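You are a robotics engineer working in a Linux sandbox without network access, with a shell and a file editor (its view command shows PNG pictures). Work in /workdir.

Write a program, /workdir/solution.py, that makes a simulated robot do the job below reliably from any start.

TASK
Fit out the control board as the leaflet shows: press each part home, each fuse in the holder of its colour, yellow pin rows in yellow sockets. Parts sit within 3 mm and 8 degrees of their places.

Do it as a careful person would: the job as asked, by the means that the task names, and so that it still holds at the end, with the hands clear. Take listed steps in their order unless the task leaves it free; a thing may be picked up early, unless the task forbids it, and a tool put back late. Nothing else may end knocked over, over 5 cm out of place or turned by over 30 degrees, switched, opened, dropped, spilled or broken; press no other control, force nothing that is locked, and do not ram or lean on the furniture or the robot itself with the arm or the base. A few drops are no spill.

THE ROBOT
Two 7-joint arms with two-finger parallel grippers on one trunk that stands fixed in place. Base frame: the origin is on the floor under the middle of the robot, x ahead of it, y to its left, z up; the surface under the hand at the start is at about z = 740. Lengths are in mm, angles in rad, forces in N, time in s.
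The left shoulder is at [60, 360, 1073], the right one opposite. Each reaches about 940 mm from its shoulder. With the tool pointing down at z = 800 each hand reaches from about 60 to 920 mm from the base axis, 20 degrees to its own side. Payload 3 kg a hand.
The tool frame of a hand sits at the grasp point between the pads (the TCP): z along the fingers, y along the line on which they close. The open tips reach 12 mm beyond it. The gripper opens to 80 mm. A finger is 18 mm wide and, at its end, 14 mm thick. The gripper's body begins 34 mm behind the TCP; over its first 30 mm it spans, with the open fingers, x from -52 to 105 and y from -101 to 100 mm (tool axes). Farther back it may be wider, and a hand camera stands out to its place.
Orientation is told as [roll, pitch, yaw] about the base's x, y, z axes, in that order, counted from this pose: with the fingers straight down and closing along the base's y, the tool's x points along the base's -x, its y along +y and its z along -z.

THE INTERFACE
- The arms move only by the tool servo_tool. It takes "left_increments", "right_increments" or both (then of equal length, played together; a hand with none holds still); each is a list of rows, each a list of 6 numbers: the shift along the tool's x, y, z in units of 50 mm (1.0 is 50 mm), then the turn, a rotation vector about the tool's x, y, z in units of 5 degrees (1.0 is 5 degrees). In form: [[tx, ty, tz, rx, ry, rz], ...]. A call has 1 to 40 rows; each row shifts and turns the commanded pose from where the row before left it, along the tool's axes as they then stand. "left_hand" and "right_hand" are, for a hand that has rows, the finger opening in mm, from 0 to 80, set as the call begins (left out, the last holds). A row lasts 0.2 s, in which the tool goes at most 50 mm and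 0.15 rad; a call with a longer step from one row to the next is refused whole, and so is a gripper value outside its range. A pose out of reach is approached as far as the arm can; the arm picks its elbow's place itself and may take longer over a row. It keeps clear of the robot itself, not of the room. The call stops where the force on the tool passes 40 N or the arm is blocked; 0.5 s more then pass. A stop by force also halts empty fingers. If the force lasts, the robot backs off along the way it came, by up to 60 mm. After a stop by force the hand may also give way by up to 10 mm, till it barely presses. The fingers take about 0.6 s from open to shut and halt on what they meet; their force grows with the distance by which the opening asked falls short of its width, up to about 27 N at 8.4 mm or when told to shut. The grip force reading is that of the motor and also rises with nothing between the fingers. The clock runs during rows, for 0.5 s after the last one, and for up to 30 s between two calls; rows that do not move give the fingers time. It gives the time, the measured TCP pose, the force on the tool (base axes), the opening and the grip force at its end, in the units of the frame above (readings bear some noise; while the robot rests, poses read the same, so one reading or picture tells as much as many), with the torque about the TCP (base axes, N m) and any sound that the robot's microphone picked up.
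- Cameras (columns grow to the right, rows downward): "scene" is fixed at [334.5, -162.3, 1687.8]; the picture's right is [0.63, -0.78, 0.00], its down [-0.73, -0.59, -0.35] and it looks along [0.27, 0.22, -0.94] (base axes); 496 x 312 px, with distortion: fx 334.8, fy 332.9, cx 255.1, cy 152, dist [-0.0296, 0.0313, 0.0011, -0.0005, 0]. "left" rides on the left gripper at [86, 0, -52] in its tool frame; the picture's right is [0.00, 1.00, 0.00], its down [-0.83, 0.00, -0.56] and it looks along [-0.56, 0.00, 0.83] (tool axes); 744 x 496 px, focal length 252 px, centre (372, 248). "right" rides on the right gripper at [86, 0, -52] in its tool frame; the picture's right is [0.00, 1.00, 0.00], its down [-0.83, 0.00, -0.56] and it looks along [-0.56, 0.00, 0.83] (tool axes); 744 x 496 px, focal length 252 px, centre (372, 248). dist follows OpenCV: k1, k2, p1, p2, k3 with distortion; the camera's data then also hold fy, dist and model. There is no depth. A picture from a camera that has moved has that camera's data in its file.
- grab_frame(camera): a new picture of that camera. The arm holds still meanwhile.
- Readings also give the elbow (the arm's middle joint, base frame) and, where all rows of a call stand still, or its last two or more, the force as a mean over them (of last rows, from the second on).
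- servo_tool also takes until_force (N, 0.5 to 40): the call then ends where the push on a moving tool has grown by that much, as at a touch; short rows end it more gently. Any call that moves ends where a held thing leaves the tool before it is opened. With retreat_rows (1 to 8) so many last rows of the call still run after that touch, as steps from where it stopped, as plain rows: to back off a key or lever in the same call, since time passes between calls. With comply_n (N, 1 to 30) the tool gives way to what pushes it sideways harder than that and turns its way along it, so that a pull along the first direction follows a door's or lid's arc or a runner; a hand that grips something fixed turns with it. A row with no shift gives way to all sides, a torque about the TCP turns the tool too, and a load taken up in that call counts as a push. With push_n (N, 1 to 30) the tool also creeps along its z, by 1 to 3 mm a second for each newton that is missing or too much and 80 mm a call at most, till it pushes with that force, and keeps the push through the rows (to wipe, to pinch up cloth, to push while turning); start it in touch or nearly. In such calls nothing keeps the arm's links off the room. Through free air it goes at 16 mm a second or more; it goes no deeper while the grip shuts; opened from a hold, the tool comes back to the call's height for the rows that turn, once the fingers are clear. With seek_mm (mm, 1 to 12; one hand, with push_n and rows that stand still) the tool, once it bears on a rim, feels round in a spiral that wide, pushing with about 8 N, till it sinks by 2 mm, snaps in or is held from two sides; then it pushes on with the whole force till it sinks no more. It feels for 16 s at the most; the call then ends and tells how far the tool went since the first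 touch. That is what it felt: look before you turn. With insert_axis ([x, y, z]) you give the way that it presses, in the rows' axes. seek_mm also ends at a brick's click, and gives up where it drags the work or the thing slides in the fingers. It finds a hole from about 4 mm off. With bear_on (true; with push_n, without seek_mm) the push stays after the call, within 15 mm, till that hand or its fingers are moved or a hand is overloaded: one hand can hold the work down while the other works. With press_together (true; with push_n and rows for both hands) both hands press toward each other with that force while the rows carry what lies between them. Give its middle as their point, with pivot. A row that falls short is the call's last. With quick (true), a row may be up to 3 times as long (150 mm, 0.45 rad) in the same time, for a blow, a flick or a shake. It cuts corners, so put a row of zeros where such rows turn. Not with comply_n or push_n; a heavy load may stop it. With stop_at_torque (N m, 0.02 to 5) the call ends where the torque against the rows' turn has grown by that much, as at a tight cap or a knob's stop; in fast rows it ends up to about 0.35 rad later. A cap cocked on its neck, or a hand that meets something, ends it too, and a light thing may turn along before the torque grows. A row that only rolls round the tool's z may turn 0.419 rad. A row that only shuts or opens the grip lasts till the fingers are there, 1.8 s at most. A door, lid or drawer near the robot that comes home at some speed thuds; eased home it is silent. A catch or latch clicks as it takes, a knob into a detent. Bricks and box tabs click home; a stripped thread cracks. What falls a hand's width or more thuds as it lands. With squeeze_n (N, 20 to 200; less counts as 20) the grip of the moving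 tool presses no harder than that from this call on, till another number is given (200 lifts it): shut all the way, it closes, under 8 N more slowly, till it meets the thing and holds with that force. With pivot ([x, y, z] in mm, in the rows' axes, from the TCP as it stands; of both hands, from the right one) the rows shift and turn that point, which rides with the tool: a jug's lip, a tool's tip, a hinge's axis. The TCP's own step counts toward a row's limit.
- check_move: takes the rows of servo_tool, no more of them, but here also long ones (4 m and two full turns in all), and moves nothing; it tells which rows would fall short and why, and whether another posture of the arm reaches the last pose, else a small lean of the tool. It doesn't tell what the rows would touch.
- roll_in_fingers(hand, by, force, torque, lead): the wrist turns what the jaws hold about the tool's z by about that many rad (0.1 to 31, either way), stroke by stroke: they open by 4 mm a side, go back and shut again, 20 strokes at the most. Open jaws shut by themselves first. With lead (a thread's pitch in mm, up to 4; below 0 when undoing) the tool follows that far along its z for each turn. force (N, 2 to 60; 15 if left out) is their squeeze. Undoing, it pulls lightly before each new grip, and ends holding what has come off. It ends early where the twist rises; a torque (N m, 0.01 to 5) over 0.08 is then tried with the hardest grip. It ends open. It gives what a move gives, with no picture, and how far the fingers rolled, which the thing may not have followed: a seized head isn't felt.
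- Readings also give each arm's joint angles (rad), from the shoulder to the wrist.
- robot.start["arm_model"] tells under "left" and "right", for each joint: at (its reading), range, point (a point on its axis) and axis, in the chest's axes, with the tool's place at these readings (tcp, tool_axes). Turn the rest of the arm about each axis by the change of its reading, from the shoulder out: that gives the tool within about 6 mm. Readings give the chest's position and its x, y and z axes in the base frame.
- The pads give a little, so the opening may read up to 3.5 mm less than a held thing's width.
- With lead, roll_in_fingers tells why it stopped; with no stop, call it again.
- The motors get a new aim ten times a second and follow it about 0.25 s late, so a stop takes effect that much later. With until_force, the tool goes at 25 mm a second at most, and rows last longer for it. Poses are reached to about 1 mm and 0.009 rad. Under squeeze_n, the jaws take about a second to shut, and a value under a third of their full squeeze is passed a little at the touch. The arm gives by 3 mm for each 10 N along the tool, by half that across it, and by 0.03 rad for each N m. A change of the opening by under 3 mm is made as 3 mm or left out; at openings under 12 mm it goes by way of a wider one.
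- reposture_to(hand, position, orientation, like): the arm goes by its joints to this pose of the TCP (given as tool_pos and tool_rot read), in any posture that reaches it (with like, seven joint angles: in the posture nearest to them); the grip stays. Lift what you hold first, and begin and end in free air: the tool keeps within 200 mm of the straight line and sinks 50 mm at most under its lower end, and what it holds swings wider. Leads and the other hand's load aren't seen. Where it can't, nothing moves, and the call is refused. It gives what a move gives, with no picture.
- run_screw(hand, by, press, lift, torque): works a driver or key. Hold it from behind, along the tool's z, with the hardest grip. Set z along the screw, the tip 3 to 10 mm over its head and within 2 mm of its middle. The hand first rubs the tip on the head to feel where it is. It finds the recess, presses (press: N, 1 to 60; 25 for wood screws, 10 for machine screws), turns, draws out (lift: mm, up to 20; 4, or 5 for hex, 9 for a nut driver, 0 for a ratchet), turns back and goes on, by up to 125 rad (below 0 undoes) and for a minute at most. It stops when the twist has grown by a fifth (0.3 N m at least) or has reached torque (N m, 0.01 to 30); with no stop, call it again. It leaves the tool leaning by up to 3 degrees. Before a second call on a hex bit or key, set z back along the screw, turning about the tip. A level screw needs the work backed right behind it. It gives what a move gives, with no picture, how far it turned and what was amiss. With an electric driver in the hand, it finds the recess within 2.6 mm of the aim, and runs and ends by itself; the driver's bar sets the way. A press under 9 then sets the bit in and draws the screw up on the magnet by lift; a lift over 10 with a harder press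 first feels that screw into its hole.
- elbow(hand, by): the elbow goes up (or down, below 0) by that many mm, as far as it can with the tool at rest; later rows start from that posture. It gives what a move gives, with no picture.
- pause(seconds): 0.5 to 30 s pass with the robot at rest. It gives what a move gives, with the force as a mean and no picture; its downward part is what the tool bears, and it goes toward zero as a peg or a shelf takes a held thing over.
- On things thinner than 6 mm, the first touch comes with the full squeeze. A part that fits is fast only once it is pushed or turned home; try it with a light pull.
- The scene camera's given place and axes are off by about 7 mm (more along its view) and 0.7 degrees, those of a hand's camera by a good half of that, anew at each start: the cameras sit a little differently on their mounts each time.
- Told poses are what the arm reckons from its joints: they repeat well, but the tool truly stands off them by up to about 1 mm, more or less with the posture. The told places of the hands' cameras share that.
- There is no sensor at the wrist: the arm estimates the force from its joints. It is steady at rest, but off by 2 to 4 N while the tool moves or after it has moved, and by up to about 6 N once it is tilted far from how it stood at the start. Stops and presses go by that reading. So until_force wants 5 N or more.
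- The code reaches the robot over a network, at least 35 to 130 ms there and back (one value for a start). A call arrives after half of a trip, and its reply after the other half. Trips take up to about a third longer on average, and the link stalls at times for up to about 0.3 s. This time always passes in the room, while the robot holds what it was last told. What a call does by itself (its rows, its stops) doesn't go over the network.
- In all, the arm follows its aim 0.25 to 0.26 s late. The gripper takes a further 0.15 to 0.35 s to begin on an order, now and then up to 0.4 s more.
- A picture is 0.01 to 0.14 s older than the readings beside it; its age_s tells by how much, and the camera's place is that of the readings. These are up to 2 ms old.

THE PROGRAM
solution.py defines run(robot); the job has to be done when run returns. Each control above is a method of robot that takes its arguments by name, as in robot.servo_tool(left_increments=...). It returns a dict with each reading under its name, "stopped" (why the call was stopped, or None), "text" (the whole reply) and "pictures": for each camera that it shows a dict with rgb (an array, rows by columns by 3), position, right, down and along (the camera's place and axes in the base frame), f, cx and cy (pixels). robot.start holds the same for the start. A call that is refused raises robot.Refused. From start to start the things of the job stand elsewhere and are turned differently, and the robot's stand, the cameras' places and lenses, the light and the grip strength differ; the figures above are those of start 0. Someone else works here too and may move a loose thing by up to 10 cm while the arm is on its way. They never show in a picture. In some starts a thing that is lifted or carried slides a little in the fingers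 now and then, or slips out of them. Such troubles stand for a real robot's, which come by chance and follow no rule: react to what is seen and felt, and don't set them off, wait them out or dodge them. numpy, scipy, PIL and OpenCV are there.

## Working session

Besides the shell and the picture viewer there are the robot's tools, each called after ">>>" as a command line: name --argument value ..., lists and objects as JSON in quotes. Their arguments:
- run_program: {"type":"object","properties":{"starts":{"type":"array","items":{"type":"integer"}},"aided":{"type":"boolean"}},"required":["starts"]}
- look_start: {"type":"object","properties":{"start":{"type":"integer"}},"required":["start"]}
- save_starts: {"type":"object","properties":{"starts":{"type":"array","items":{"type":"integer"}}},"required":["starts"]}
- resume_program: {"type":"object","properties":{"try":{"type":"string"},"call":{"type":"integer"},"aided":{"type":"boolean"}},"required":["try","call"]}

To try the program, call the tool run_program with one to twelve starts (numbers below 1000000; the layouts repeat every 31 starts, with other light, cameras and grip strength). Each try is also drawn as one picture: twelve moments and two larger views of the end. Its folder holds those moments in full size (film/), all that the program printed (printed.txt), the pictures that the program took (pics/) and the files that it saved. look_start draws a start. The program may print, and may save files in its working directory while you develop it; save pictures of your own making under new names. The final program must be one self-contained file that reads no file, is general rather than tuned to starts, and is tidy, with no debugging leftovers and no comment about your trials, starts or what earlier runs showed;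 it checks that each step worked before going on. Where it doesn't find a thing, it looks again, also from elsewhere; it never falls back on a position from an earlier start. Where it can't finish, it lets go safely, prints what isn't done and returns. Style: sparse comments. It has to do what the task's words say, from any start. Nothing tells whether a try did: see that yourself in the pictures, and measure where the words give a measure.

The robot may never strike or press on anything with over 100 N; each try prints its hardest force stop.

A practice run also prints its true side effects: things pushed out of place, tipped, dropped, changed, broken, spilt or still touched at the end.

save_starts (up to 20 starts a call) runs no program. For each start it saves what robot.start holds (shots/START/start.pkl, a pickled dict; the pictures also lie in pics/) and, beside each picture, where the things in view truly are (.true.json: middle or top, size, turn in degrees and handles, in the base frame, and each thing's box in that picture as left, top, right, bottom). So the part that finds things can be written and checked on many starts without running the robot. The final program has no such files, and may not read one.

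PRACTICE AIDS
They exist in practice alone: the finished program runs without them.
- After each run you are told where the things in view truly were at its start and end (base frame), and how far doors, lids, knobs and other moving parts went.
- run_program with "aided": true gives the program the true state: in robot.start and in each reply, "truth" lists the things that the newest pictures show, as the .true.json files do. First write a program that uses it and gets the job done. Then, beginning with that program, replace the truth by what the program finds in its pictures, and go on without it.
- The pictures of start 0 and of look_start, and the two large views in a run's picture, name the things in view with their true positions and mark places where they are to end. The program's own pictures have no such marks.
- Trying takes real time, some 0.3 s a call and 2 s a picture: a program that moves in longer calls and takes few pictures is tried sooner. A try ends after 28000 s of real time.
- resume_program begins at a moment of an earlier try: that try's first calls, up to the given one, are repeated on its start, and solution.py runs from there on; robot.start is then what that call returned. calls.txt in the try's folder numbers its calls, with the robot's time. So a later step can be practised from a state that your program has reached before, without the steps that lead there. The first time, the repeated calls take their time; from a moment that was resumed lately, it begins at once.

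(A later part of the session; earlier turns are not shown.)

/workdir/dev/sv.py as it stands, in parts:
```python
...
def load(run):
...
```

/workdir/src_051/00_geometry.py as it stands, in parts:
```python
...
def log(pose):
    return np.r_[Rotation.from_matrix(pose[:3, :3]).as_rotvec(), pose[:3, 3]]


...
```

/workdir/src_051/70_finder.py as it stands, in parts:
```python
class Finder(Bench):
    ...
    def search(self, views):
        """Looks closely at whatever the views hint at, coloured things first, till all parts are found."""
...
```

```bash
cd /workdir && python3 - <<'E'
import re,glob
# force stops in dev logs
for f in sorted(glob.glob('runs/04[26]_*/log.txt')):
    blocks=open(f).read().split('## ')[1:]
    pt=0
    for b in blocks:
        m=re.search(r'^t: ([\d.]+)',b,re.M); t=float(m.group(1)) if m else pt
        for l in b.splitlines()[1:]:
            if re.search(r'stop',l,re.I) and 'touch' not in l and 'until' not in b.splitlines()[0]:
                print(f[5:-8],b.splitlines()[0][:135],'|',l[:150],'| dt',round(t-pt,1))
        pt=t
E
python3 - <<'E'
L=[l.split() for l in open('/workdir/runs/051_start3341/calls.txt')]
out='';p=0;run=[]
for l in L:
    t=float(l[1])
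    if l[3]=='servo_tool': run.append((l[0],round(t-p,1)))
    else:
        if len(run)>2: print(run[0][0],[d for _,d in run])
        run=[]
    p=t
E
```

```text
042_start0 243 reposture_to {'hand': 'left', 'position': [474.51, 40.0, 830.0], 'orientation': [-0.29, -0.0, -1.17], 'like': [0.12, 0.45, 0.48, 2. | stopped (left hand): the held thing left the tool; the commanded pose is now the measured one | dt 2.3
042_start0 1128 reposture_to {'hand': 'left', 'position': [453.79, -33.08, 841.29], 'orientation': [0.13, -0.84, -2.34], 'like': [-0.48, 0.94, 1.0 | stopped (left hand): the held thing left the tool; the commanded pose is now the measured one | dt 2.8
042_start11 960 servo_tool {'right_increments': ([0.0, 0.0, 0.0, 0.0, 0.0, 0.0], 6), 'push_n': 30.0, 'insert_axis': [0.13, 0.17, 0.98], 'comply_n': | stops so far: 1, the hardest at 41 N | dt 1.4
042_start11 960 servo_tool {'right_increments': ([0.0, 0.0, 0.0, 0.0, 0.0, 0.0], 6), 'push_n': 30.0, 'insert_axis': [0.13, 0.17, 0.98], 'comply_n': | stopped in row 4 (right hand): the force on the tool passed its limit at 41 N (the readings are from after the stop); the commanded pose is now the me | dt 1.4
042_start11 961 servo_tool {'right_increments': ([0.0, 0.0, 0.0, 0.0, 0.0, 0.0], 1), 'squeeze_n': 200, 'right_hand': 19.7} | stops so far: 1, the hardest at 41 N | dt 1.5
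042_start11 962 servo_tool {'right_increments': ([-0.0, 0.06, -32.0, 0.0, 0.0, 0.0], 1)} | stops so far: 1, the hardest at 41 N | dt 0.9
042_start11 963 reposture_to {'hand': 'right', 'position': [567.24, -6.66, 835.75], 'orientation': [0.0, 0.0, 1.57], 'like': [0.44, 0.55, 0.17, 1.9 | stops so far: 1, the hardest at 41 N | dt 1.2
042_start11 964 servo_tool {'right_increments': ([0.0, 0.0, 0.0, 0.0, 0.0, 0.0], 1), 'squeeze_n': 200, 'right_hand': 0.0} | stops so far: 1, the hardest at 41 N | dt 1.2
042_start11 965 pause {'seconds': 0.5} | stops so far: 1, the hardest at 41 N | dt 1.1
042_start11 968 servo_tool {'right_increments': ([0.0, 0.0, 0.0, 0.0, 0.0, 0.0], 6), 'push_n': 30.0, 'insert_axis': [0.11, 0.17, 0.98], 'comply_n': | stops so far: 1, the hardest at 41 N | dt 1.8
042_start11 969 servo_tool {'right_increments': ([0.0, 0.0, 0.0, 0.0, 0.0, 0.0], 6), 'push_n': 1, 'insert_axis': [0.11, 0.18, 0.98], 'comply_n': 3} | stops so far: 1, the hardest at 41 N | dt 1.8
042_start11 970 servo_tool {'right_increments': ([-1.41, -2.5, -34.75, -0.2, -0.08, -0.28], 1)} | stops so far: 1, the hardest at 41 N | dt 1.0
042_start11 971 pause {'seconds': 0.5} | stops so far: 1, the hardest at 41 N | dt 1.0
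042_start11 973 servo_tool {'right_increments': ([0.0, 0.0, 0.0, 0.0, 0.0, 0.0], 1), 'squeeze_n': 200, 'right_hand': 35.42999301886755} | stops so far: 1, the hardest at 41 N | dt 5.1
042_start11 974 reposture_to {'hand': 'right', 'position': [514.27, -127.48, 906.35], 'orientation': [0.07, 0.07, 0.76], 'like': [0.65, 0.18, -0.18 | stops so far: 1, the hardest at 41 N | dt 1.9
042_start11 975 reposture_to {'hand': 'right', 'position': [460.4, -384.28, 787.1], 'orientation': [-0.0, 0.0, -1.05], 'like': [0.94, 0.44, -0.81,  | stops so far: 1, the hardest at 41 N | dt 2.0
042_start11 976 pause {'seconds': 0.5} | stops so far: 1, the hardest at 41 N | dt 1.1
042_start11 978 servo_tool {'right_increments': ([-0.1, 0.23, 5.63, 0.24, 0.18, -1.4], 1)} | stops so far: 1, the hardest at 41 N | dt 1.0
042_start11 980 servo_tool {'right_increments': ([0.0, 0.0, 0.0, 0.0, 0.0, 0.0], 1), 'squeeze_n': 200, 'right_hand': 0.0} | stops so far: 1, the hardest at 41 N | dt 1.4
042_start11 981 servo_tool {'right_increments': ([0.39, -0.44, -45.27, 0.16, 0.04, -0.15], 2)} | stops so far: 1, the hardest at 41 N | dt 1.0
042_start11 983 reposture_to {'hand': 'right', 'position': [489.26, -333.7, 834.42], 'orientation': [-0.14, -0.02, -0.51], 'like': [0.73, 0.21, -0. | stops so far: 1, the hardest at 41 N | dt 2.1
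042_start11 984 reposture_to {'hand': 'right', 'position': [502.46, -232.07, 814.37], 'orientation': [-0.15, -0.04, -0.34], 'like': [0.62, 0.3, -0. | stops so far: 1, the hardest at 41 N | dt 1.3
042_start11 985 reposture_to {'hand': 'right', 'position': [485.38, -114.3, 794.45], 'orientation': [-0.11, -0.03, -0.19], 'like': [0.53, 0.39, -0. | stops so far: 1, the hardest at 41 N | dt 1.4
042_start11 986 reposture_to {'hand': 'right', 'position': [440.01, 9.66, 790.52], 'orientation': [-0.0, 0.0, -0.06], 'like': [0.45, 0.49, 0.29, 2. | stops so far: 1, the hardest at 41 N | dt 1.3
042_start11 988 servo_tool {'right_increments': ([0.0, 0.0, 0.0, 0.0, 0.0, 0.0], 1), 'squeeze_n': 200, 'right_hand': 32.7} | stops so far: 1, the hardest at 41 N | dt 1.6
042_start11 989 servo_tool {'right_increments': ([0.07, 0.08, -42.06, 0.07, -0.07, 0.3], 2)} | stops so far: 1, the hardest at 41 N | dt 1.0
042_start11 990 reposture_to {'hand': 'right', 'position': [420.0, -340.0, 970.0], 'orientation': [0.0, 0.0, 0.0], 'like': [0.66, -0.51, -0.65, 2.7 | stops so far: 1, the hardest at 41 N | dt 2.6
042_start11 991 servo_tool {'left_increments': ([0.0, 0.0, 0.0, 0.0, 0.0, 0.0], 1), 'squeeze_n': 200, 'left_hand': 80.0} | stops so far: 1, the hardest at 41 N | dt 1.6
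042_start11 992 reposture_to {'hand': 'left', 'position': [468.44, 9.17, 780.88], 'orientation': [-0.0, 0.13, 0.08], 'like': [-0.42, 1.08, 1.11, 2. | stops so far: 1, the hardest at 41 N | dt 3.2
042_start11 993 pause {'seconds': 0.5} | stops so far: 1, the hardest at 41 N | dt 1.3
042_start11 995 reposture_to {'hand': 'left', 'position': [346.07, -20.6, 880.21], 'orientation': [0.08, 0.41, 0.46], 'like': [-0.41, 0.58, 1.21, 2 | stops so far: 1, the hardest at 41 N | dt 2.5
042_start11 996 reposture_to {'hand': 'left', 'position': [440.21, 40.06, 789.81], 'orientation': [-0.0, 0.31, 1.65], 'like': [0.3, 0.44, 0.43, 2.4 | stops so far: 1, the hardest at 41 N | dt 2.0
042_start11 997 pause {'seconds': 0.5} | stops so far: 1, the hardest at 41 N | dt 1.1
042_start11 999 reposture_to {'hand': 'left', 'position': [413.69, 139.91, 909.95], 'orientation': [0.37, 0.63, 1.09], 'like': [-0.8, 0.36, 1.15, 2 | stops so far: 1, the hardest at 41 N | dt 9.5
042_start11 1000 reposture_to {'hand': 'left', 'position': [420.0, 340.0, 970.0], 'orientation': [0.0, 0.0, 0.0], 'like': [-1.79, 1.31, 1.9, 2.68,  | stops so far: 1, the hardest at 41 N | dt 2.8
042_start11 1001 servo_tool {'right_increments': ([0.0, 0.0, 0.0, 0.0, 0.0, 0.0], 1), 'squeeze_n': 200, 'right_hand': 24.78} | stops so far: 1, the hardest at 41 N | dt 1.0
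042_start11 1002 reposture_to {'hand': 'right', 'position': [435.45, 1.58, 786.72], 'orientation': [-0.0, -0.03, 1.03], 'like': [0.16, 0.54, 0.53,  | stops so far: 1, the hardest at 41 N | dt 2.7
042_start11 1003 pause {'seconds': 0.5} | stops so far: 1, the hardest at 41 N | dt 1.1
042_start11 1005 servo_tool {'right_increments': ([0.69, 0.67, 5.69, 0.02, 0.1, 0.62], 1)} | stops so far: 1, the hardest at 41 N | dt 1.1
042_start11 1007 servo_tool {'right_increments': ([0.0, 0.0, 0.0, 0.0, 0.0, 0.0], 1), 'squeeze_n': 200, 'right_hand': 0.0} | stops so far: 2, the hardest at 41 N | dt 1.0
042_start11 1007 servo_tool {'right_increments': ([0.0, 0.0, 0.0, 0.0, 0.0, 0.0], 1), 'squeeze_n': 200, 'right_hand': 0.0} | stopped in row 1 (right hand): the force on the tool passed its limit at 40 N (the readings are from after the stop); the commanded pose is now the me | dt 1.0
042_start11 1008 servo_tool {'right_increments': ([-1.73, 0.5, -45.12, 0.02, -0.04, -0.04], 2)} | stops so far: 2, the hardest at 41 N | dt 1.5
042_start11 1009 reposture_to {'hand': 'right', 'position': [420.0, -340.0, 970.0], 'orientation': [0.0, 0.0, 0.0], 'like': [-0.62, -0.54, 0.72, 2. | stops so far: 2, the hardest at 41 N | dt 2.6
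042_start11 1010 servo_tool {'left_increments': ([0.0, 0.0, 0.0, 0.0, 0.0, 0.0], 1), 'squeeze_n': 200, 'left_hand': 0.0} | stops so far: 2, the hardest at 41 N | dt 1.6
042_start11 1011 reposture_to {'hand': 'left', 'position': [446.9, -1.97, 875.64], 'orientation': [-0.0, 0.38, -0.7], 'like': [-0.35, 1.09, 1.32, 1 | stops so far: 2, the hardest at 41 N | dt 3.4
042_start11 1012 pause {'seconds': 0.5} | stops so far: 2, the hardest at 41 N | dt 1.1
042_start11 1014 reposture_to {'hand': 'left', 'position': [450.98, 16.43, 875.64], 'orientation': [-0.0, 0.38, 0.69], 'like': [-0.37, 0.51, 1.0, 2 | stops so far: 2, the hardest at 41 N | dt 2.3
042_start11 1015 pause {'seconds': 0.5} | stops so far: 2, the hardest at 41 N | dt 1.1
042_start11 1017 servo_tool {'left_increments': ([0.0, 0.0, 0.0, 0.0, 0.0, 0.0], 1), 'squeeze_n': 200, 'left_hand': 80.0} | stops so far: 2, the hardest at 41 N | dt 2.3
042_start11 1018 reposture_to {'hand': 'left', 'position': [452.75, -7.67, 794.37], 'orientation': [-0.0, 0.13, -0.79], 'like': [-0.12, 0.77, 0.87, | stops so far: 2, the hardest at 41 N | dt 2.1
042_start11 1019 pause {'seconds': 0.5} | stops so far: 2, the hardest at 41 N | dt 1.2
042_start11 1021 reposture_to {'hand': 'left', 'position': [452.16, -7.32, 843.7], 'orientation': [-0.0, 0.14, -0.79], 'like': [-0.17, 0.65, 0.94,  | stops so far: 2, the hardest at 41 N | dt 1.3
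042_start11 1022 reposture_to {'hand': 'left', 'position': [457.24, 23.48, 794.37], 'orientation': [-0.0, 0.13, 0.78], 'like': [0.47, 0.45, 0.2, 2. | stops so far: 2, the hardest at 41 N | dt 2.0
042_start11 1023 pause {'seconds': 0.5} | stops so far: 2, the hardest at 41 N | dt 1.1
042_start11 1025 reposture_to {'hand': 'left', 'position': [420.0, 340.0, 970.0], 'orientation': [0.0, 0.0, 0.0], 'like': [0.99, -0.7, -0.99, 2.75, | stops so far: 2, the hardest at 41 N | dt 9.9
042_start11 1026 servo_tool {'right_increments': ([0.0, 0.0, 0.0, 0.0, 0.0, 0.0], 1), 'squeeze_n': 200, 'right_hand': 24.78} | stops so far: 2, the hardest at 41 N | dt 1.0
042_start11 1027 reposture_to {'hand': 'right', 'position': [429.22, -6.06, 786.36], 'orientation': [-0.0, -0.3, 1.03], 'like': [0.53, 0.46, 0.22,  | stops so far: 2, the hardest at 41 N | dt 2.7
042_start11 1028 pause {'seconds': 0.5} | stops so far: 2, the hardest at 41 N | dt 1.1
042_start11 1030 servo_tool {'right_increments': ([1.17, 0.09, 5.54, -0.17, 0.04, -0.28], 1)} | stops so far: 2, the hardest at 41 N | dt 1.0
042_start11 1032 servo_tool {'right_increments': ([0.0, 0.0, 0.0, 0.0, 0.0, 0.0], 1), 'squeeze_n': 200, 'right_hand': 0.0} | stops so far: 2, the hardest at 41 N | dt 1.2
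042_start11 1033 servo_tool {'right_increments': ([-13.47, 0.34, -43.08, -0.03, -0.03, -0.14], 2)} | stops so far: 2, the hardest at 41 N | dt 1.0
042_start11 1034 reposture_to {'hand': 'right', 'position': [469.62, -87.51, 823.02], 'orientation': [0.4, 0.33, 0.57], 'like': [0.3, 0.44, 0.18, 2 | stops so far: 2, the hardest at 41 N | dt 2.4
042_start11 1035 reposture_to {'hand': 'right', 'position': [439.47, -66.58, 863.04], 'orientation': [1.22, 0.75, 0.72], 'like': [0.13, 0.66, 0.19, | stops so far: 2, the hardest at 41 N | dt 1.7
042_start11 1036 reposture_to {'hand': 'left', 'position': [379.15, 52.19, 954.18], 'orientation': [0.57, -0.25, -2.36], 'like': [-0.96, 0.13, 1.38 | stops so far: 2, the hardest at 41 N | dt 5.4
042_start11 1037 reposture_to {'hand': 'left', 'position': [379.15, -67.81, 914.18], 'orientation': [0.57, -0.25, -2.36], 'like': [-0.43, 0.59, 1.1 | stops so far: 2, the hardest at 41 N | dt 1.7
042_start11 1038 pause {'seconds': 0.5} | stops so far: 2, the hardest at 41 N | dt 1.1
042_start11 1041 reposture_to {'hand': 'left', 'position': [361.46, 190.68, 991.03], 'orientation': [0.03, -0.19, -0.66], 'like': [-1.58, 1.22, 2.0 | stops so far: 2, the hardest at 41 N | dt 8.4
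042_start11 1042 reposture_to {'hand': 'left', 'position': [420.0, 340.0, 970.0], 'orientation': [0.0, 0.0, 0.0], 'like': [-1.79, 1.31, 1.9, 2.68,  | stops so far: 2, the hardest at 41 N | dt 1.9
042_start11 1043 reposture_to {'hand': 'right', 'position': [454.24, -67.38, 860.83], 'orientation': [1.18, 0.44, 0.74], 'like': [-0.13, 0.67, 0.48 | stops so far: 2, the hardest at 41 N | dt 2.8
042_start11 1044 reposture_to {'hand': 'right', 'position': [484.56, -69.13, 886.94], 'orientation': [0.98, -0.38, 0.85], 'like': [-0.7, 0.77, 1.06 | stops so far: 2, the hardest at 41 N | dt 1.7
042_start11 1045 reposture_to {'hand': 'right', 'position': [499.71, -70.0, 855.0], 'orientation': [0.64, -0.83, 1.06], 'like': [-0.85, 1.0, 1.17,  | stops so far: 2, the hardest at 41 N | dt 1.4
042_start11 1046 reposture_to {'hand': 'left', 'position': [513.02, -9.87, 886.04], 'orientation': [0.94, -0.4, 3.14], 'like': [-0.71, 1.09, 1.21,  | stops so far: 2, the hardest at 41 N | dt 6.5
042_start11 1047 servo_tool {'left_increments': ([0.0, 0.0, 0.0, 0.0, 0.0, 0.0], 1), 'squeeze_n': 200, 'left_hand': 21.6} | stops so far: 2, the hardest at 41 N | dt 1.5
042_start11 1048 pause {'seconds': 0.5} | stops so far: 2, the hardest at 41 N | dt 1.2
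042_start11 1051 servo_tool {'left_increments': ([-0.52, -0.42, 16.1, -0.24, 0.02, -0.27], 1)} | stops so far: 2, the hardest at 41 N | dt 1.1
042_start11 1053 servo_tool {'left_increments': ([0.0, 0.0, 0.0, 0.0, 0.0, 0.0], 1), 'squeeze_n': 200, 'left_hand': 0.0} | stops so far: 2, the hardest at 41 N | dt 1.2
042_start11 1054 servo_tool {'right_increments': ([0.0, 0.0, 0.0, 0.0, 0.0, 0.0], 1), 'squeeze_n': 200, 'right_hand': 20.2} | stops so far: 2, the hardest at 41 N | dt 1.4
042_start11 1055 servo_tool {'right_increments': ([-0.03, -0.15, -47.0, 0.0, 0.06, 0.04], 2)} | stops so far: 2, the hardest at 41 N | dt 0.9
042_start11 1056 reposture_to {'hand': 'right', 'position': [420.0, -340.0, 970.0], 'orientation': [0.0, 0.0, 1.05], 'like': [-2.06, 0.8, 2.07, 2.7 | stops so far: 2, the hardest at 41 N | dt 2.6
042_start11 1057 reposture_to {'hand': 'left', 'position': [481.45, -45.06, 886.53], 'orientation': [0.23, -0.99, -2.35], 'like': [-0.57, 1.04, 1.1 | stops so far: 2, the hardest at 41 N | dt 2.3
042_start11 1058 reposture_to {'hand': 'left', 'position': [439.24, -53.15, 863.16], 'orientation': [-1.19, 0.77, -0.67], 'like': [-0.25, 1.0, 0.87 | stops so far: 2, the hardest at 41 N | dt 3.5
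042_start11 1059 reposture_to {'hand': 'right', 'position': [409.46, -198.01, 903.62], 'orientation': [0.88, 0.75, 0.05], 'like': [-1.14, 0.46, 1.1 | stops so far: 2, the hardest at 41 N | dt 2.9
042_start11 1060 reposture_to {'hand': 'right', 'position': [445.96, -129.81, 839.19], 'orientation': [0.42, 1.01, -0.99], 'like': [-0.5, 0.41, 0.7 | stops so far: 2, the hardest at 41 N | dt 1.8
042_start11 1061 pause {'seconds': 0.5} | stops so far: 2, the hardest at 41 N | dt 1.1
042_start11 1064 reposture_to {'hand': 'right', 'position': [420.0, -340.0, 970.0], 'orientation': [0.0, 0.0, 0.0], 'like': [-0.62, -0.54, 0.72, 2. | stops so far: 2, the hardest at 41 N | dt 4.9
042_start11 1065 reposture_to {'hand': 'left', 'position': [503.01, -44.53, 876.46], 'orientation': [-0.58, 0.22, -0.88], 'like': [0.07, 0.7, 0.63, | stops so far: 2, the hardest at 41 N | dt 1.9
042_start11 1066 reposture_to {'hand': 'left', 'position': [566.66, -36.43, 830.11], 'orientation': [0.02, 0.01, -1.6], 'like': [0.38, 0.64, 0.3, 1 | stops so far: 2, the hardest at 41 N | dt 1.5
042_start11 1067 pause {'seconds': 0.5} | stops so far: 2, the hardest at 41 N | dt 1.1
042_start11 1072 servo_tool {'left_increments': ([0.0, 0.0, 0.0, 0.0, 0.0, 0.0], 6), 'push_n': 30.0, 'insert_axis': [0.11, -0.18, 0.98], 'comply_n' | stops so far: 2, the hardest at 41 N | dt 1.8
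< truncated lines 90-3435 >
...osition': [533.64, -118.01, 805.15], 'orientation': [0.06, 0.78, -0.42], 'like': [0.04, 0.7, 0.28, | stops so far: 2, the hardest at 40 N | dt 1.6
046_start30 1000 reposture_to {'hand': 'right', 'position': [489.19, -66.73, 863.25], 'orientation': [1.19, 0.76, 0.68], 'like': [-0.18, 0.82, 0.53 | stops so far: 2, the hardest at 40 N | dt 1.6
046_start30 1001 reposture_to {'hand': 'left', 'position': [429.59, -74.3, 912.61], 'orientation': [0.59, -0.25, -2.38], 'like': [0.07, 0.36, 0.68, | stops so far: 2, the hardest at 40 N | dt 3.5
046_start30 1002 pause {'seconds': 0.5} | stops so far: 2, the hardest at 40 N | dt 1.0
046_start30 1005 reposture_to {'hand': 'left', 'position': [283.38, 41.5, 894.82], 'orientation': [-0.12, -0.3, -1.53], 'like': [-1.01, 0.62, 1.63, | stops so far: 2, the hardest at 40 N | dt 8.4
046_start30 1006 reposture_to {'hand': 'left', 'position': [420.0, 340.0, 970.0], 'orientation': [0.0, 0.0, 0.0], 'like': [-1.85, 1.17, 1.92, 2.69, | stops so far: 2, the hardest at 40 N | dt 2.3
046_start30 1007 reposture_to {'hand': 'right', 'position': [524.5, -40.0, 880.0], 'orientation': [0.82, -0.39, 0.92], 'like': [-0.63, 0.88, 1.08,  | stops so far: 2, the hardest at 40 N | dt 2.7
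046_start30 1008 reposture_to {'hand': 'right', 'position': [514.5, -70.0, 820.0], 'orientation': [0.44, -0.78, 1.24], 'like': [-0.79, 1.06, 1.09,  | stops so far: 2, the hardest at 40 N | dt 1.3
046_start30 1009 reposture_to {'hand': 'left', 'position': [526.56, -15.17, 859.95], 'orientation': [0.83, -0.29, -3.14], 'like': [-0.6, 1.03, 1.12 | stops so far: 2, the hardest at 40 N | dt 5.6
046_start30 1010 servo_tool {'left_increments': ([0.0, 0.0, 0.0, 0.0, 0.0, 0.0], 1), 'squeeze_n': 200, 'left_hand': 21.6} | stops so far: 2, the hardest at 40 N | dt 1.2
046_start30 1011 pause {'seconds': 0.5} | stops so far: 2, the hardest at 40 N | dt 1.1
046_start30 1014 servo_tool {'left_increments': ([-0.62, 0.84, 17.0, 0.95, 0.3, -0.03], 1)} | stops so far: 2, the hardest at 40 N | dt 1.1
046_start30 1016 servo_tool {'left_increments': ([0.0, 0.0, 0.0, 0.0, 0.0, 0.0], 1), 'squeeze_n': 200, 'left_hand': 0.0} | stops so far: 2, the hardest at 40 N | dt 1.2
046_start30 1017 servo_tool {'right_increments': ([0.0, 0.0, 0.0, 0.0, 0.0, 0.0], 1), 'squeeze_n': 200, 'right_hand': 20.3} | stops so far: 2, the hardest at 40 N | dt 1.5
046_start30 1018 servo_tool {'right_increments': ([0.05, -0.22, -46.66, -0.1, 0.04, -0.01], 2)} | stops so far: 2, the hardest at 40 N | dt 1.0
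046_start30 1019 reposture_to {'hand': 'right', 'position': [537.48, -155.93, 895.38], 'orientation': [0.43, -0.78, 1.25], 'like': [-1.1, 0.95, 1.2 | stops so far: 2, the hardest at 40 N | dt 1.3
046_start30 1020 reposture_to {'hand': 'right', 'position': [420.0, -340.0, 970.0], 'orientation': [0.0, 0.0, 1.05], 'like': [-2.01, 0.86, 2.03, 2. | stops so far: 2, the hardest at 40 N | dt 2.2
046_start30 1021 reposture_to {'hand': 'left', 'position': [510.81, -48.92, 840.42], 'orientation': [0.16, -0.84, -2.34], 'like': [-0.38, 0.99, 1.0 | stops so far: 2, the hardest at 40 N | dt 2.3
046_start30 1022 reposture_to {'hand': 'left', 'position': [503.63, -50.41, 848.01], 'orientation': [-0.79, -0.6, -1.28], 'like': [-0.26, 0.94, 0.8 | stops so far: 2, the hardest at 40 N | dt 1.7
046_start30 1023 reposture_to {'hand': 'left', 'position': [489.29, -53.39, 863.2], 'orientation': [-1.2, 0.75, -0.7], 'like': [-0.03, 0.97, 0.62,  | stops so far: 2, the hardest at 40 N | dt 2.5
046_start30 1024 reposture_to {'hand': 'right', 'position': [500.42, -124.84, 829.56], 'orientation': [0.44, 1.0, -1.02], 'like': [-0.24, 0.47, 0.4 | stops so far: 2, the hardest at 40 N | dt 3.9
046_start30 1025 pause {'seconds': 0.5} | stops so far: 2, the hardest at 40 N | dt 1.1
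046_start30 1028 reposture_to {'hand': 'right', 'position': [420.0, -340.0, 970.0], 'orientation': [0.0, 0.0, 0.0], 'like': [-0.62, -0.54, 0.72, 2. | stops so far: 2, the hardest at 40 N | dt 4.6
046_start30 1029 reposture_to {'hand': 'left', 'position': [524.5, 40.0, 830.0], 'orientation': [-0.57, 0.18, -0.86], 'like': [0.05, 0.66, 0.47, 1. | stops so far: 2, the hardest at 40 N | dt 1.8
046_start30 1030 reposture_to {'hand': 'left', 'position': [616.49, 42.4, 828.76], 'orientation': [0.02, -0.02, -1.57], 'like': [0.25, 0.62, 0.28,  | stops so far: 2, the hardest at 40 N | dt 1.6
046_start30 1031 pause {'seconds': 0.5} | stops so far: 2, the hardest at 40 N | dt 1.1
046_start30 1040 servo_tool {'left_increments': ([0.0, 0.0, 0.0, 0.0, 0.0, 0.0], 6), 'push_n': 30.0, 'insert_axis': [0.12, -0.19, 0.97], 'comply_n' | stops so far: 2, the hardest at 40 N | dt 1.8
046_start30 1041 servo_tool {'left_increments': ([0.0, 0.0, 0.0, 0.0, 0.0, 0.0], 1), 'squeeze_n': 200, 'left_hand': 20.2} | stops so far: 2, the hardest at 40 N | dt 2.0
046_start30 1042 servo_tool {'left_increments': ([0.07, -0.06, -32.0, 0.0, -0.0, -0.0], 1)} | stops so far: 2, the hardest at 40 N | dt 0.8
046_start30 1043 reposture_to {'hand': 'left', 'position': [616.69, 42.55, 836.02], 'orientation': [-0.0, 0.0, -1.57], 'like': [0.25, 0.62, 0.29, 1 | stops so far: 2, the hardest at 40 N | dt 1.1
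046_start30 1044 servo_tool {'left_increments': ([0.0, 0.0, 0.0, 0.0, 0.0, 0.0], 1), 'squeeze_n': 200, 'left_hand': 0.0} | stops so far: 2, the hardest at 40 N | dt 1.2
046_start30 1045 pause {'seconds': 0.5} | stops so far: 2, the hardest at 40 N | dt 1.1
046_start30 1048 servo_tool {'left_increments': ([0.0, 0.0, 0.0, 0.0, 0.0, 0.0], 6), 'push_n': 30.0, 'insert_axis': [0.09, -0.17, 0.98], 'comply_n' | stops so far: 2, the hardest at 40 N | dt 1.8
046_start30 1049 servo_tool {'left_increments': ([0.0, 0.0, 0.0, 0.0, 0.0, 0.0], 6), 'push_n': 1, 'insert_axis': [0.1, -0.19, 0.98], 'comply_n': 3} | stops so far: 2, the hardest at 40 N | dt 1.8
046_start30 1050 servo_tool {'left_increments': ([-0.41, 1.25, -35.55, 0.01, -0.12, -0.0], 2)} | stops so far: 2, the hardest at 40 N | dt 1.0
046_start30 1051 pause {'seconds': 0.5} | stops so far: 2, the hardest at 40 N | dt 1.1
046_start30 1053 servo_tool {'left_increments': ([0.0, 0.0, 0.0, 0.0, 0.0, 0.0], 1), 'squeeze_n': 200, 'left_hand': 24.78} | stops so far: 2, the hardest at 40 N | dt 4.3
046_start30 1054 reposture_to {'hand': 'left', 'position': [571.87, -165.56, 808.12], 'orientation': [-0.0, -0.03, -2.48], 'like': [0.21, 1.16, 0.8 | stops so far: 2, the hardest at 40 N | dt 1.7
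046_start30 1055 pause {'seconds': 0.5} | stops so far: 2, the hardest at 40 N | dt 1.1
046_start30 1057 servo_tool {'left_increments': ([0.15, 0.56, 5.47, -0.02, 0.54, -0.04], 1)} | stops so far: 2, the hardest at 40 N | dt 1.0
046_start30 1059 servo_tool {'left_increments': ([0.0, 0.0, 0.0, 0.0, 0.0, 0.0], 1), 'squeeze_n': 200, 'left_hand': 0.0} | stops so far: 2, the hardest at 40 N | dt 1.2
046_start30 1060 servo_tool {'left_increments': ([-1.24, 0.09, -45.56, -0.04, 0.13, -0.04], 2)} | stops so far: 2, the hardest at 40 N | dt 1.1
046_start30 1061 reposture_to {'hand': 'left', 'position': [531.21, -109.88, 843.22], 'orientation': [-0.67, -0.02, -1.36], 'like': [0.17, 1.07, 0. | stops so far: 2, the hardest at 40 N | dt 2.3
046_start30 1062 reposture_to {'hand': 'left', 'position': [489.29, -53.39, 863.2], 'orientation': [-1.2, 0.75, -0.7], 'like': [-0.03, 0.97, 0.62,  | stops so far: 2, the hardest at 40 N | dt 2.0
046_start30 1063 reposture_to {'hand': 'right', 'position': [500.42, -124.84, 829.56], 'orientation': [0.44, 1.0, -1.02], 'like': [-0.24, 0.47, 0.4 | stops so far: 2, the hardest at 40 N | dt 2.4
046_start30 1064 pause {'seconds': 0.5} | stops so far: 2, the hardest at 40 N | dt 1.1
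046_start30 1067 reposture_to {'hand': 'left', 'position': [524.41, 40.0, 880.0], 'orientation': [-0.81, -0.38, -0.92], 'like': [-0.67, 0.94, 1.13, | stops so far: 2, the hardest at 40 N | dt 7.6
046_start30 1068 reposture_to {'hand': 'left', 'position': [514.41, 70.0, 820.0], 'orientation': [-0.41, -0.77, -1.28], 'like': [-0.82, 1.11, 1.1,  | stops so far: 2, the hardest at 40 N | dt 1.3
046_start30 1069 reposture_to {'hand': 'right', 'position': [470.0, -230.0, 980.0], 'orientation': [0.93, 0.14, 0.27], 'like': [-0.54, 0.01, 0.52,  | stops so far: 2, the hardest at 40 N | dt 2.1
046_start30 1070 reposture_to {'hand': 'right', 'position': [524.31, 10.25, 852.08], 'orientation': [-0.81, -0.29, -3.14], 'like': [-0.57, 1.0, 1.1 | stops so far: 2, the hardest at 40 N | dt 3.5
046_start30 1071 servo_tool {'right_increments': ([0.0, 0.0, 0.0, 0.0, 0.0, 0.0], 1), 'squeeze_n': 200, 'right_hand': 21.5} | stops so far: 2, the hardest at 40 N | dt 0.8
046_start30 1072 pause {'seconds': 0.5} | stops so far: 2, the hardest at 40 N | dt 1.1
046_start30 1075 servo_tool {'right_increments': ([-0.57, -1.22, 15.78, -0.19, -0.22, 0.25], 1)} | stops so far: 2, the hardest at 40 N | dt 1.1
046_start30 1077 servo_tool {'right_increments': ([0.0, 0.0, 0.0, 0.0, 0.0, 0.0], 1), 'squeeze_n': 200, 'right_hand': 0.0} | stops so far: 2, the hardest at 40 N | dt 1.2
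046_start30 1078 servo_tool {'left_increments': ([0.0, 0.0, 0.0, 0.0, 0.0, 0.0], 1), 'squeeze_n': 200, 'left_hand': 20.0} | stops so far: 2, the hardest at 40 N | dt 1.4
046_start30 1079 servo_tool {'left_increments': ([-0.33, 0.03, -46.85, -0.23, 0.04, 0.19], 2)} | stops so far: 2, the hardest at 40 N | dt 1.0
046_start30 1080 reposture_to {'hand': 'left', 'position': [420.0, 340.0, 970.0], 'orientation': [0.0, 0.0, -1.05], 'like': [-1.81, 1.26, 1.9, 2.69 | stops so far: 2, the hardest at 40 N | dt 2.5
046_start30 1081 reposture_to {'hand': 'right', 'position': [508.85, 13.98, 864.26], 'orientation': [-0.15, -0.83, 2.36], 'like': [-0.46, 0.88, 1.0 | stops so far: 2, the hardest at 40 N | dt 3.9
046_start30 1082 reposture_to {'hand': 'right', 'position': [483.95, -50.74, 860.35], 'orientation': [1.11, 0.06, 0.88], 'like': [-0.29, 0.78, 0.7, | stops so far: 2, the hardest at 40 N | dt 2.5
046_start30 1083 reposture_to {'hand': 'right', 'position': [489.19, -66.73, 863.25], 'orientation': [1.19, 0.76, 0.68], 'like': [-0.18, 0.82, 0.53 | stops so far: 2, the hardest at 40 N | dt 1.6
046_start30 1084 reposture_to {'hand': 'left', 'position': [380.13, 32.58, 878.24], 'orientation': [-0.05, -0.37, -1.92], 'like': [-0.78, 0.64, 1.3 | stops so far: 2, the hardest at 40 N | dt 2.6
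046_start30 1085 reposture_to {'hand': 'left', 'position': [429.59, -74.3, 912.61], 'orientation': [0.59, -0.25, -2.38], 'like': [0.07, 0.36, 0.68, | stops so far: 2, the hardest at 40 N | dt 2.2
046_start30 1086 pause {'seconds': 0.5} | stops so far: 2, the hardest at 40 N | dt 1.0
046_start30 1089 reposture_to {'hand': 'left', 'position': [278.58, 35.79, 901.46], 'orientation': [-0.15, -0.33, -1.54], 'like': [-1.02, 0.63, 1.6 | stops so far: 2, the hardest at 40 N | dt 4.8
046_start30 1090 reposture_to {'hand': 'left', 'position': [420.0, 340.0, 970.0], 'orientation': [0.0, 0.0, 0.0], 'like': [-1.85, 1.17, 1.92, 2.69, | stops so far: 2, the hardest at 40 N | dt 2.4
046_start30 1091 reposture_to {'hand': 'right', 'position': [524.41, -40.0, 830.0], 'orientation': [0.26, 0.05, 1.18], 'like': [0.21, 0.53, 0.36, 2 | stops so far: 2, the hardest at 40 N | dt 2.1
046_start30 1092 reposture_to {'hand': 'right', 'position': [616.11, 13.52, 832.07], 'orientation': [-0.05, -0.03, 1.58], 'like': [0.36, 0.68, 0.25 | stops so far: 2, the hardest at 40 N | dt 1.2
046_start30 1093 pause {'seconds': 0.5} | stops so far: 2, the hardest at 40 N | dt 1.1
046_start30 1102 servo_tool {'right_increments': ([0.0, 0.0, 0.0, 0.0, 0.0, 0.0], 6), 'push_n': 30.0, 'insert_axis': [0.14, 0.21, 0.97], 'comply_n' | stops so far: 2, the hardest at 40 N | dt 1.8
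046_start30 1103 servo_tool {'right_increments': ([0.0, 0.0, 0.0, 0.0, 0.0, 0.0], 1), 'squeeze_n': 200, 'right_hand': 19.9} | stops so far: 2, the hardest at 40 N | dt 2.1
046_start30 1104 servo_tool {'right_increments': ([0.06, 0.02, -32.01, -0.07, -0.0, -0.0], 1)} | stops so far: 2, the hardest at 40 N | dt 0.8
046_start30 1105 reposture_to {'hand': 'right', 'position': [616.7, 13.81, 836.02], 'orientation': [0.0, 0.0, 1.57], 'like': [0.35, 0.69, 0.27, 1.7 | stops so far: 2, the hardest at 40 N | dt 1.2
046_start30 1106 servo_tool {'right_increments': ([0.0, 0.0, 0.0, 0.0, 0.0, 0.0], 1), 'squeeze_n': 200, 'right_hand': 0.0} | stops so far: 2, the hardest at 40 N | dt 1.2
046_start30 1107 pause {'seconds': 0.5} | stops so far: 2, the hardest at 40 N | dt 1.1
046_start30 1110 servo_tool {'right_increments': ([0.0, 0.0, 0.0, 0.0, 0.0, 0.0], 6), 'push_n': 30.0, 'insert_axis': [0.11, 0.17, 0.98], 'comply_n' | stops so far: 2, the hardest at 40 N | dt 1.8
046_start30 1111 servo_tool {'right_increments': ([0.0, 0.0, 0.0, 0.0, 0.0, 0.0], 6), 'push_n': 1, 'insert_axis': [0.11, 0.18, 0.98], 'comply_n': 3 | stops so far: 2, the hardest at 40 N | dt 1.7
046_start30 1112 servo_tool {'right_increments': ([-0.33, -0.86, -33.31, -0.1, -0.08, 0.01], 1)} | stops so far: 2, the hardest at 40 N | dt 0.8
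046_start30 1113 pause {'seconds': 0.5} | stops so far: 2, the hardest at 40 N | dt 1.1
046_start30 1115 reposture_to {'hand': 'right', 'position': [420.0, -340.0, 970.0], 'orientation': [0.0, 0.0, 0.0], 'like': [-0.62, -0.54, 0.72, 2. | stops so far: 2, the hardest at 40 N | dt 3.0
211 [1.6, 2.6, 1.3, 1.2]
231 [1.2, 1.9, 1.3, 1.3, 1.2]
249 [3.7, 1.0, 1.0, 0.9, 0.9, 1.0, 1.3, 1.9, 1.8, 0.9]
263 [3.0, 1.9, 1.9, 1.0]
289 [1.1, 2.7, 1.3, 1.1]
312 [1.2, 1.8, 1.3, 1.6, 1.1]
331 [2.5, 0.9, 1.3, 1.6, 1.6, 1.0]
341 [4.4, 2.0, 1.9, 0.9]
350 [1.3, 2.8, 1.1, 1.1]
371 [1.2, 1.8, 1.3, 1.5, 1.3]
403 [2.3, 0.9, 0.9, 1.0, 0.9, 0.9, 1.3, 1.9, 2.5, 1.1]
417 [4.3, 2.0, 1.9, 1.0]
426 [1.4, 2.8, 1.4, 1.3]
451 [1.3, 1.9, 1.3, 1.3, 1.1]
486 [2.7, 0.9, 1.3, 2.0, 2.1, 0.9]
496 [3.9, 1.9, 2.0, 0.9, 4.3]
504 [1.1, 2.5, 1.3, 1.1]
524 [2.7, 1.0, 0.9, 0.9, 1.3, 2.0, 2.5, 1.0]
536 [3.5, 1.9, 2.0, 1.0, 6.8]
544 [1.1, 2.6, 1.3, 1.3, 0.9]
567 [1.6, 2.5, 1.1, 1.8, 0.9]
589 [1.4, 2.8, 1.3, 1.2]
597 [2.8, 1.7, 1.2]
619 [1.2, 3.0, 1.4, 1.1]
637 [1.4, 1.8, 1.4, 1.7, 1.1]
655 [2.6, 1.0, 0.9, 1.0, 0.9, 1.0, 1.3, 1.9, 2.2, 0.9]
669 [3.5, 1.9, 2.0, 1.1]
695 [1.1, 2.7, 1.3, 1.2]
719 [1.1, 1.8, 1.3, 1.4, 1.1]
738 [2.6, 0.9, 1.0, 0.9, 1.4, 1.9, 2.1, 1.0]
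750 [3.6, 2.0, 2.0, 1.1]
760 [1.1, 2.5, 1.3, 1.2]
783 [1.2, 1.8, 1.4, 1.3, 1.1]
803 [2.3, 1.0, 0.9, 1.0, 0.9, 1.0, 1.4, 1.9, 2.3, 0.9]
817 [4.4, 1.9, 1.9, 1.0]
827 [1.1, 3.1, 1.3, 1.2]
848 [2.7, 1.0, 1.3, 2.0, 2.2, 0.9]
858 [3.2, 2.0, 1.9, 0.9]
867 [1.1, 2.7, 1.3, 1.2]
884 [1.1, 1.8, 1.3, 1.3, 1.1]
905 [2.6, 0.9, 0.9, 0.9, 1.0, 0.9, 1.3, 1.9, 2.4, 0.9]
919 [3.6, 1.9, 1.9, 1.0, 4.9]
927 [1.2, 3.1, 1.4, 1.1]
950 [1.1, 1.8, 1.3, 1.8, 1.9]
969 [2.7, 0.9, 1.2, 1.9, 2.0, 1.0]
980 [3.5, 1.9, 1.9, 1.1]
991 [1.1, 2.3, 1.3, 1.0, 0.9]
1016 [1.2, 2.8, 1.4, 1.2]
1040 [1.2, 1.7, 1.4, 1.3, 1.1]
1058 [4.2, 0.9, 0.9, 0.9, 0.9, 0.9, 1.4, 2.1, 2.4, 1.0]
1070 [3.2, 1.5, 0.9]
1077 [3.6, 2.0, 1.9, 1.2]
```

```bash
cd /workdir && for s in 4535 2211 884 7147 8737; do echo == $s; ls runs/051_start$s/pics | wc -l; ls -l --time-style=full-iso runs/051_start$s/pics | tail -1; cat runs/051_start$s/printed.txt | tail -5; done; ls -l --time-style=full-iso runs/051_start3341/pics | sed -n '2p;$p'; dmesg 2>/dev/null | tail -5
```

```text
== 4535
110
-rw-r--r-- 1 agent agent 466900 1970-01-01 00:00:00.000000000 +0000 223_left.png
== 2211
110
-rw-r--r-- 1 agent agent 561514 1970-01-01 00:00:00.000000000 +0000 224_left.png
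== 884
114
-rw-r--r-- 1 agent agent 613648 1970-01-01 00:00:00.000000000 +0000 229_left.png
== 7147
114
-rw-r--r-- 1 agent agent 410381 1970-01-01 00:00:00.000000000 +0000 229_left.png
== 8737
110
-rw-r--r-- 1 agent agent 489288 1970-01-01 00:00:00.000000000 +0000 218_left.png
-rw-r--r-- 1 agent agent    193 1970-01-01 00:00:00.000000000 +0000 000_left.json
-rw-r--r-- 1 agent agent 493829 1970-01-01 00:00:00.000000000 +0000 999_right.png
```

```bash
cd /workdir; python3 - <<'E'
import re,glob
for f in sorted(glob.glob('runs/0[34]?_*/log.txt')):
    if f<'runs/039':continue
    for b in open(f).read().split('## ')[1:]:
        m=re.search(r'passed its limit at (\d+) N',b)
        if m:
            h=b.splitlines()[0]
            print(f[5:-8],h.split()[0],'push' if 'push_n' in h else 'grip '+h[-22:] if '_hand' in h else h[4:90],m.group(1))
E
cat dev/t_seq.py | head -30; ls runs/051_start3341/pics | grep -E "^(5[3-9][0-9]|9[89][0-9]|10[01][0-9])_.*png" | tr '\n' ' '
```

```text
039_start13 1781 grip 200, 'left_hand': 0.0} 40
039_start4 647 servo_tool {'left_increments': ([-0.11, -0.07, 28.52, -0.09, 0.0, -0.05], 1), 'until_f 40
039_start5 536 servo_tool {'left_increments': ([-0.09, -0.14, 28.46, -0.03, 0.1, 0.04], 1), 'until_fo 40
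039_start5 567 servo_tool {'right_increments': ([-0.05, 0.07, 28.26, -0.01, 0.04, -0.01], 1), 'until_ 40
039_start6 371 servo_tool {'left_increments': ([-0.13, -0.13, 28.53, -0.02, -0.03, -0.05], 1), 'until 40
039_start6 1107  servo_tool {'right_increments': ([-0.04, 0.01, 28.46, 0.13, 0.0, -0.0], 1), 'until_fo 40
039_start7 554 push 40
042_start11 960 push 41
042_start11 1007 grip 00, 'right_hand': 0.0} 40
042_start15 762 servo_tool {'left_increments': ([0.52, 0.49, 10.94, -0.0, 0.03, 0.03], 1), 'until_forc 40
042_start16 783 push 40
042_start2 873 servo_tool {'right_increments': ([4.53, -0.98, 38.48, 0.21, -0.2, -0.19], 2), 'until_f 40
042_start20 443 push 40
042_start20 573 servo_tool {'right_increments': ([0.59, 0.21, 38.45, -0.11, 0.11, -0.03], 2), 'until_f 40
042_start8 558 servo_tool {'right_increments': ([0.17, 0.13, 28.4, -0.03, -0.11, 0.04], 10), 'until_f 40
042_start8 765 servo_tool {'right_increments': ([-0.07, 0.48, 38.94, -0.23, 0.06, -0.14], 2), 'until_ 40
046_start18 614 servo_tool {'right_increments': ([0.07, 0.65, 38.56, 0.02, -0.12, 0.01], 2), 'until_fo 40
046_start28 623 push 52
046_start30 421 servo_tool {'left_increments': ([-0.15, 24.48, -0.01, 0.09, 0.01, -0.09], 7), 'until_f 40
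046_start30 764 servo_tool {'right_increments': ([0.54, -0.26, 38.82, 0.0, 0.11, 0.11], 2), 'until_for 40
# t_seq.py RUN_DIR lo hi [every]: middle of each hand picture
import sys,glob,json,cv2,numpy as np
d=f'/workdir/runs/{sys.argv[1]}';lo,hi=map(int,sys.argv[2:4]);ev=int(sys.argv[4]) if len(sys.argv)>4 else 1
calls=[int(l.split()[0]) for l in open(d+'/calls.txt') if 'grab_frame' in l]
fs=sorted(glob.glob(d+'/pics/*.png'),key=lambda f:int(f.split('/')[-1].split('_')[0]))[3:];out=[]
L=[(n,f) for n,f in zip(calls,fs) if lo<=n<=hi];print(len(L))
for n,f in L[::ev][:36]:
    im=cv2.imread(f)[130:380,212:532];im=cv2.resize((255*(im/255)**.7).astype('u1'),(240,188))
    cv2.putText(im,f'{n}{f.split("_")[-1][0]}',(3,13),0,.45,(0,255,255),1);out.append(im)
while len(out)%6:out.append(0*out[0])
cv2.imwrite('/workdir/v/a.png',np.vstack([np.hstack(out[i:i+6]) for i in range(0,len(out),6)]))
1000_left.png 1010_right.png 1011_left.png 534_right.png 545_right.png 553_right.png 566_right.png 567_left.png 574_right.png 586_right.png 594_right.png 987_right.png 999_right.png 
```

```bash
cd /workdir && python3 - <<'E'
import sys,glob,json,cv2,numpy as np
d='/workdir/runs/051_start3341'
calls=[int(l.split()[0]) for l in open(d+'/calls.txt') if 'grab_frame' in l]
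fs=sorted(glob.glob(d+'/pics/*.png'),key=lambda f:int(f.split('/')[-1].split('_')[0]))[3:];out=[]
for n,f in zip(calls,fs):
    if n in(543,553,557,566,576,580,588,990,1000,1005,1009,1015) or 540<n<590 or 986<n<1016:
        j=json.load(open(f[:-3]+'json'))
        r,dn,al,p=(np.array(j[k]) for k in('right','down','along','position'))
        x=-0.83*dn-0.56*al;z=-0.56*dn+0.83*al;tcp=p-86*x+52*z
        print(n,f.split('/')[-1],'tcp',tcp.round(),'z',z.round(2),'y',r.round(2))
        im=cv2.imread(f)[110:350,232:512];im=cv2.resize((255*(im/255)**.7).astype('u1'),(350,300),interpolation=cv2.INTER_CUBIC)
        cv2.putText(im,f'{n}',(3,13),0,.45,(0,255,255),1);out.append(im)
while len(out)%4:out.append(0*out[0])
cv2.imwrite('/workdir/v/a.png',np.vstack([np.hstack(out[i:i+4]) for i in range(0,len(out),4)]))
E
```

```text
543 594_right.png tcp [ 607. -275.  800.] z [ 0. -0. -1.] y [-0.71 -0.71  0.  ]
552 604_right.png tcp [ 629. -141.  824.] z [-0.28  0.01 -0.96] y [-0.    1.    0.01]
557 609_right.png tcp [ 610. -309.  794.] z [ 0.02  0.14 -0.99] y [ 1.   -0.09  0.01]
561 613_right.png tcp [ 640. -282.  794.] z [-0.14  0.02 -0.99] y [0.09 1.   0.01]
566 618_right.png tcp [ 613. -293.  797.] z [-0.13  0.48 -0.87] y [0.97 0.26 0.  ]
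575 627_right.png tcp [ 629. -142.  824.] z [-0.28  0.01 -0.96] y [0.   1.   0.01]
580 633_right.png tcp [ 631. -277.  811.] z [-0.14 -0.   -0.99] y [-0.08  1.    0.01]
584 637_right.png tcp [ 609. -260.  799.] z [-0.01  0.06 -1.  ] y [-1.   -0.09  0.  ]
588 641_right.png tcp [ 621. -279.  801.] z [-0.07  0.25 -0.97] y [-0.97 -0.26 -0.  ]
990 1053_right.png tcp [ 594. -425.  788.] z [-0.16 -0.24 -0.96] y [ 0.82 -0.57  0.  ]
1000 1063_right.png tcp [ 633. -139.  824.] z [-0.28  0.01 -0.96] y [0.   1.   0.01]
1005 1068_right.png tcp [ 586. -462.  779.] z [ 0.02  0.14 -0.99] y [ 1.   -0.09  0.01]
1009 1072_right.png tcp [ 596. -434.  800.] z [ 0.07  0.   -1.  ] y [0.09 1.   0.01]
1015 1078_right.png tcp [ 592. -426.  786.] z [-0.17 -0.24 -0.96] y [ 0.82 -0.57 -0.  ]
```

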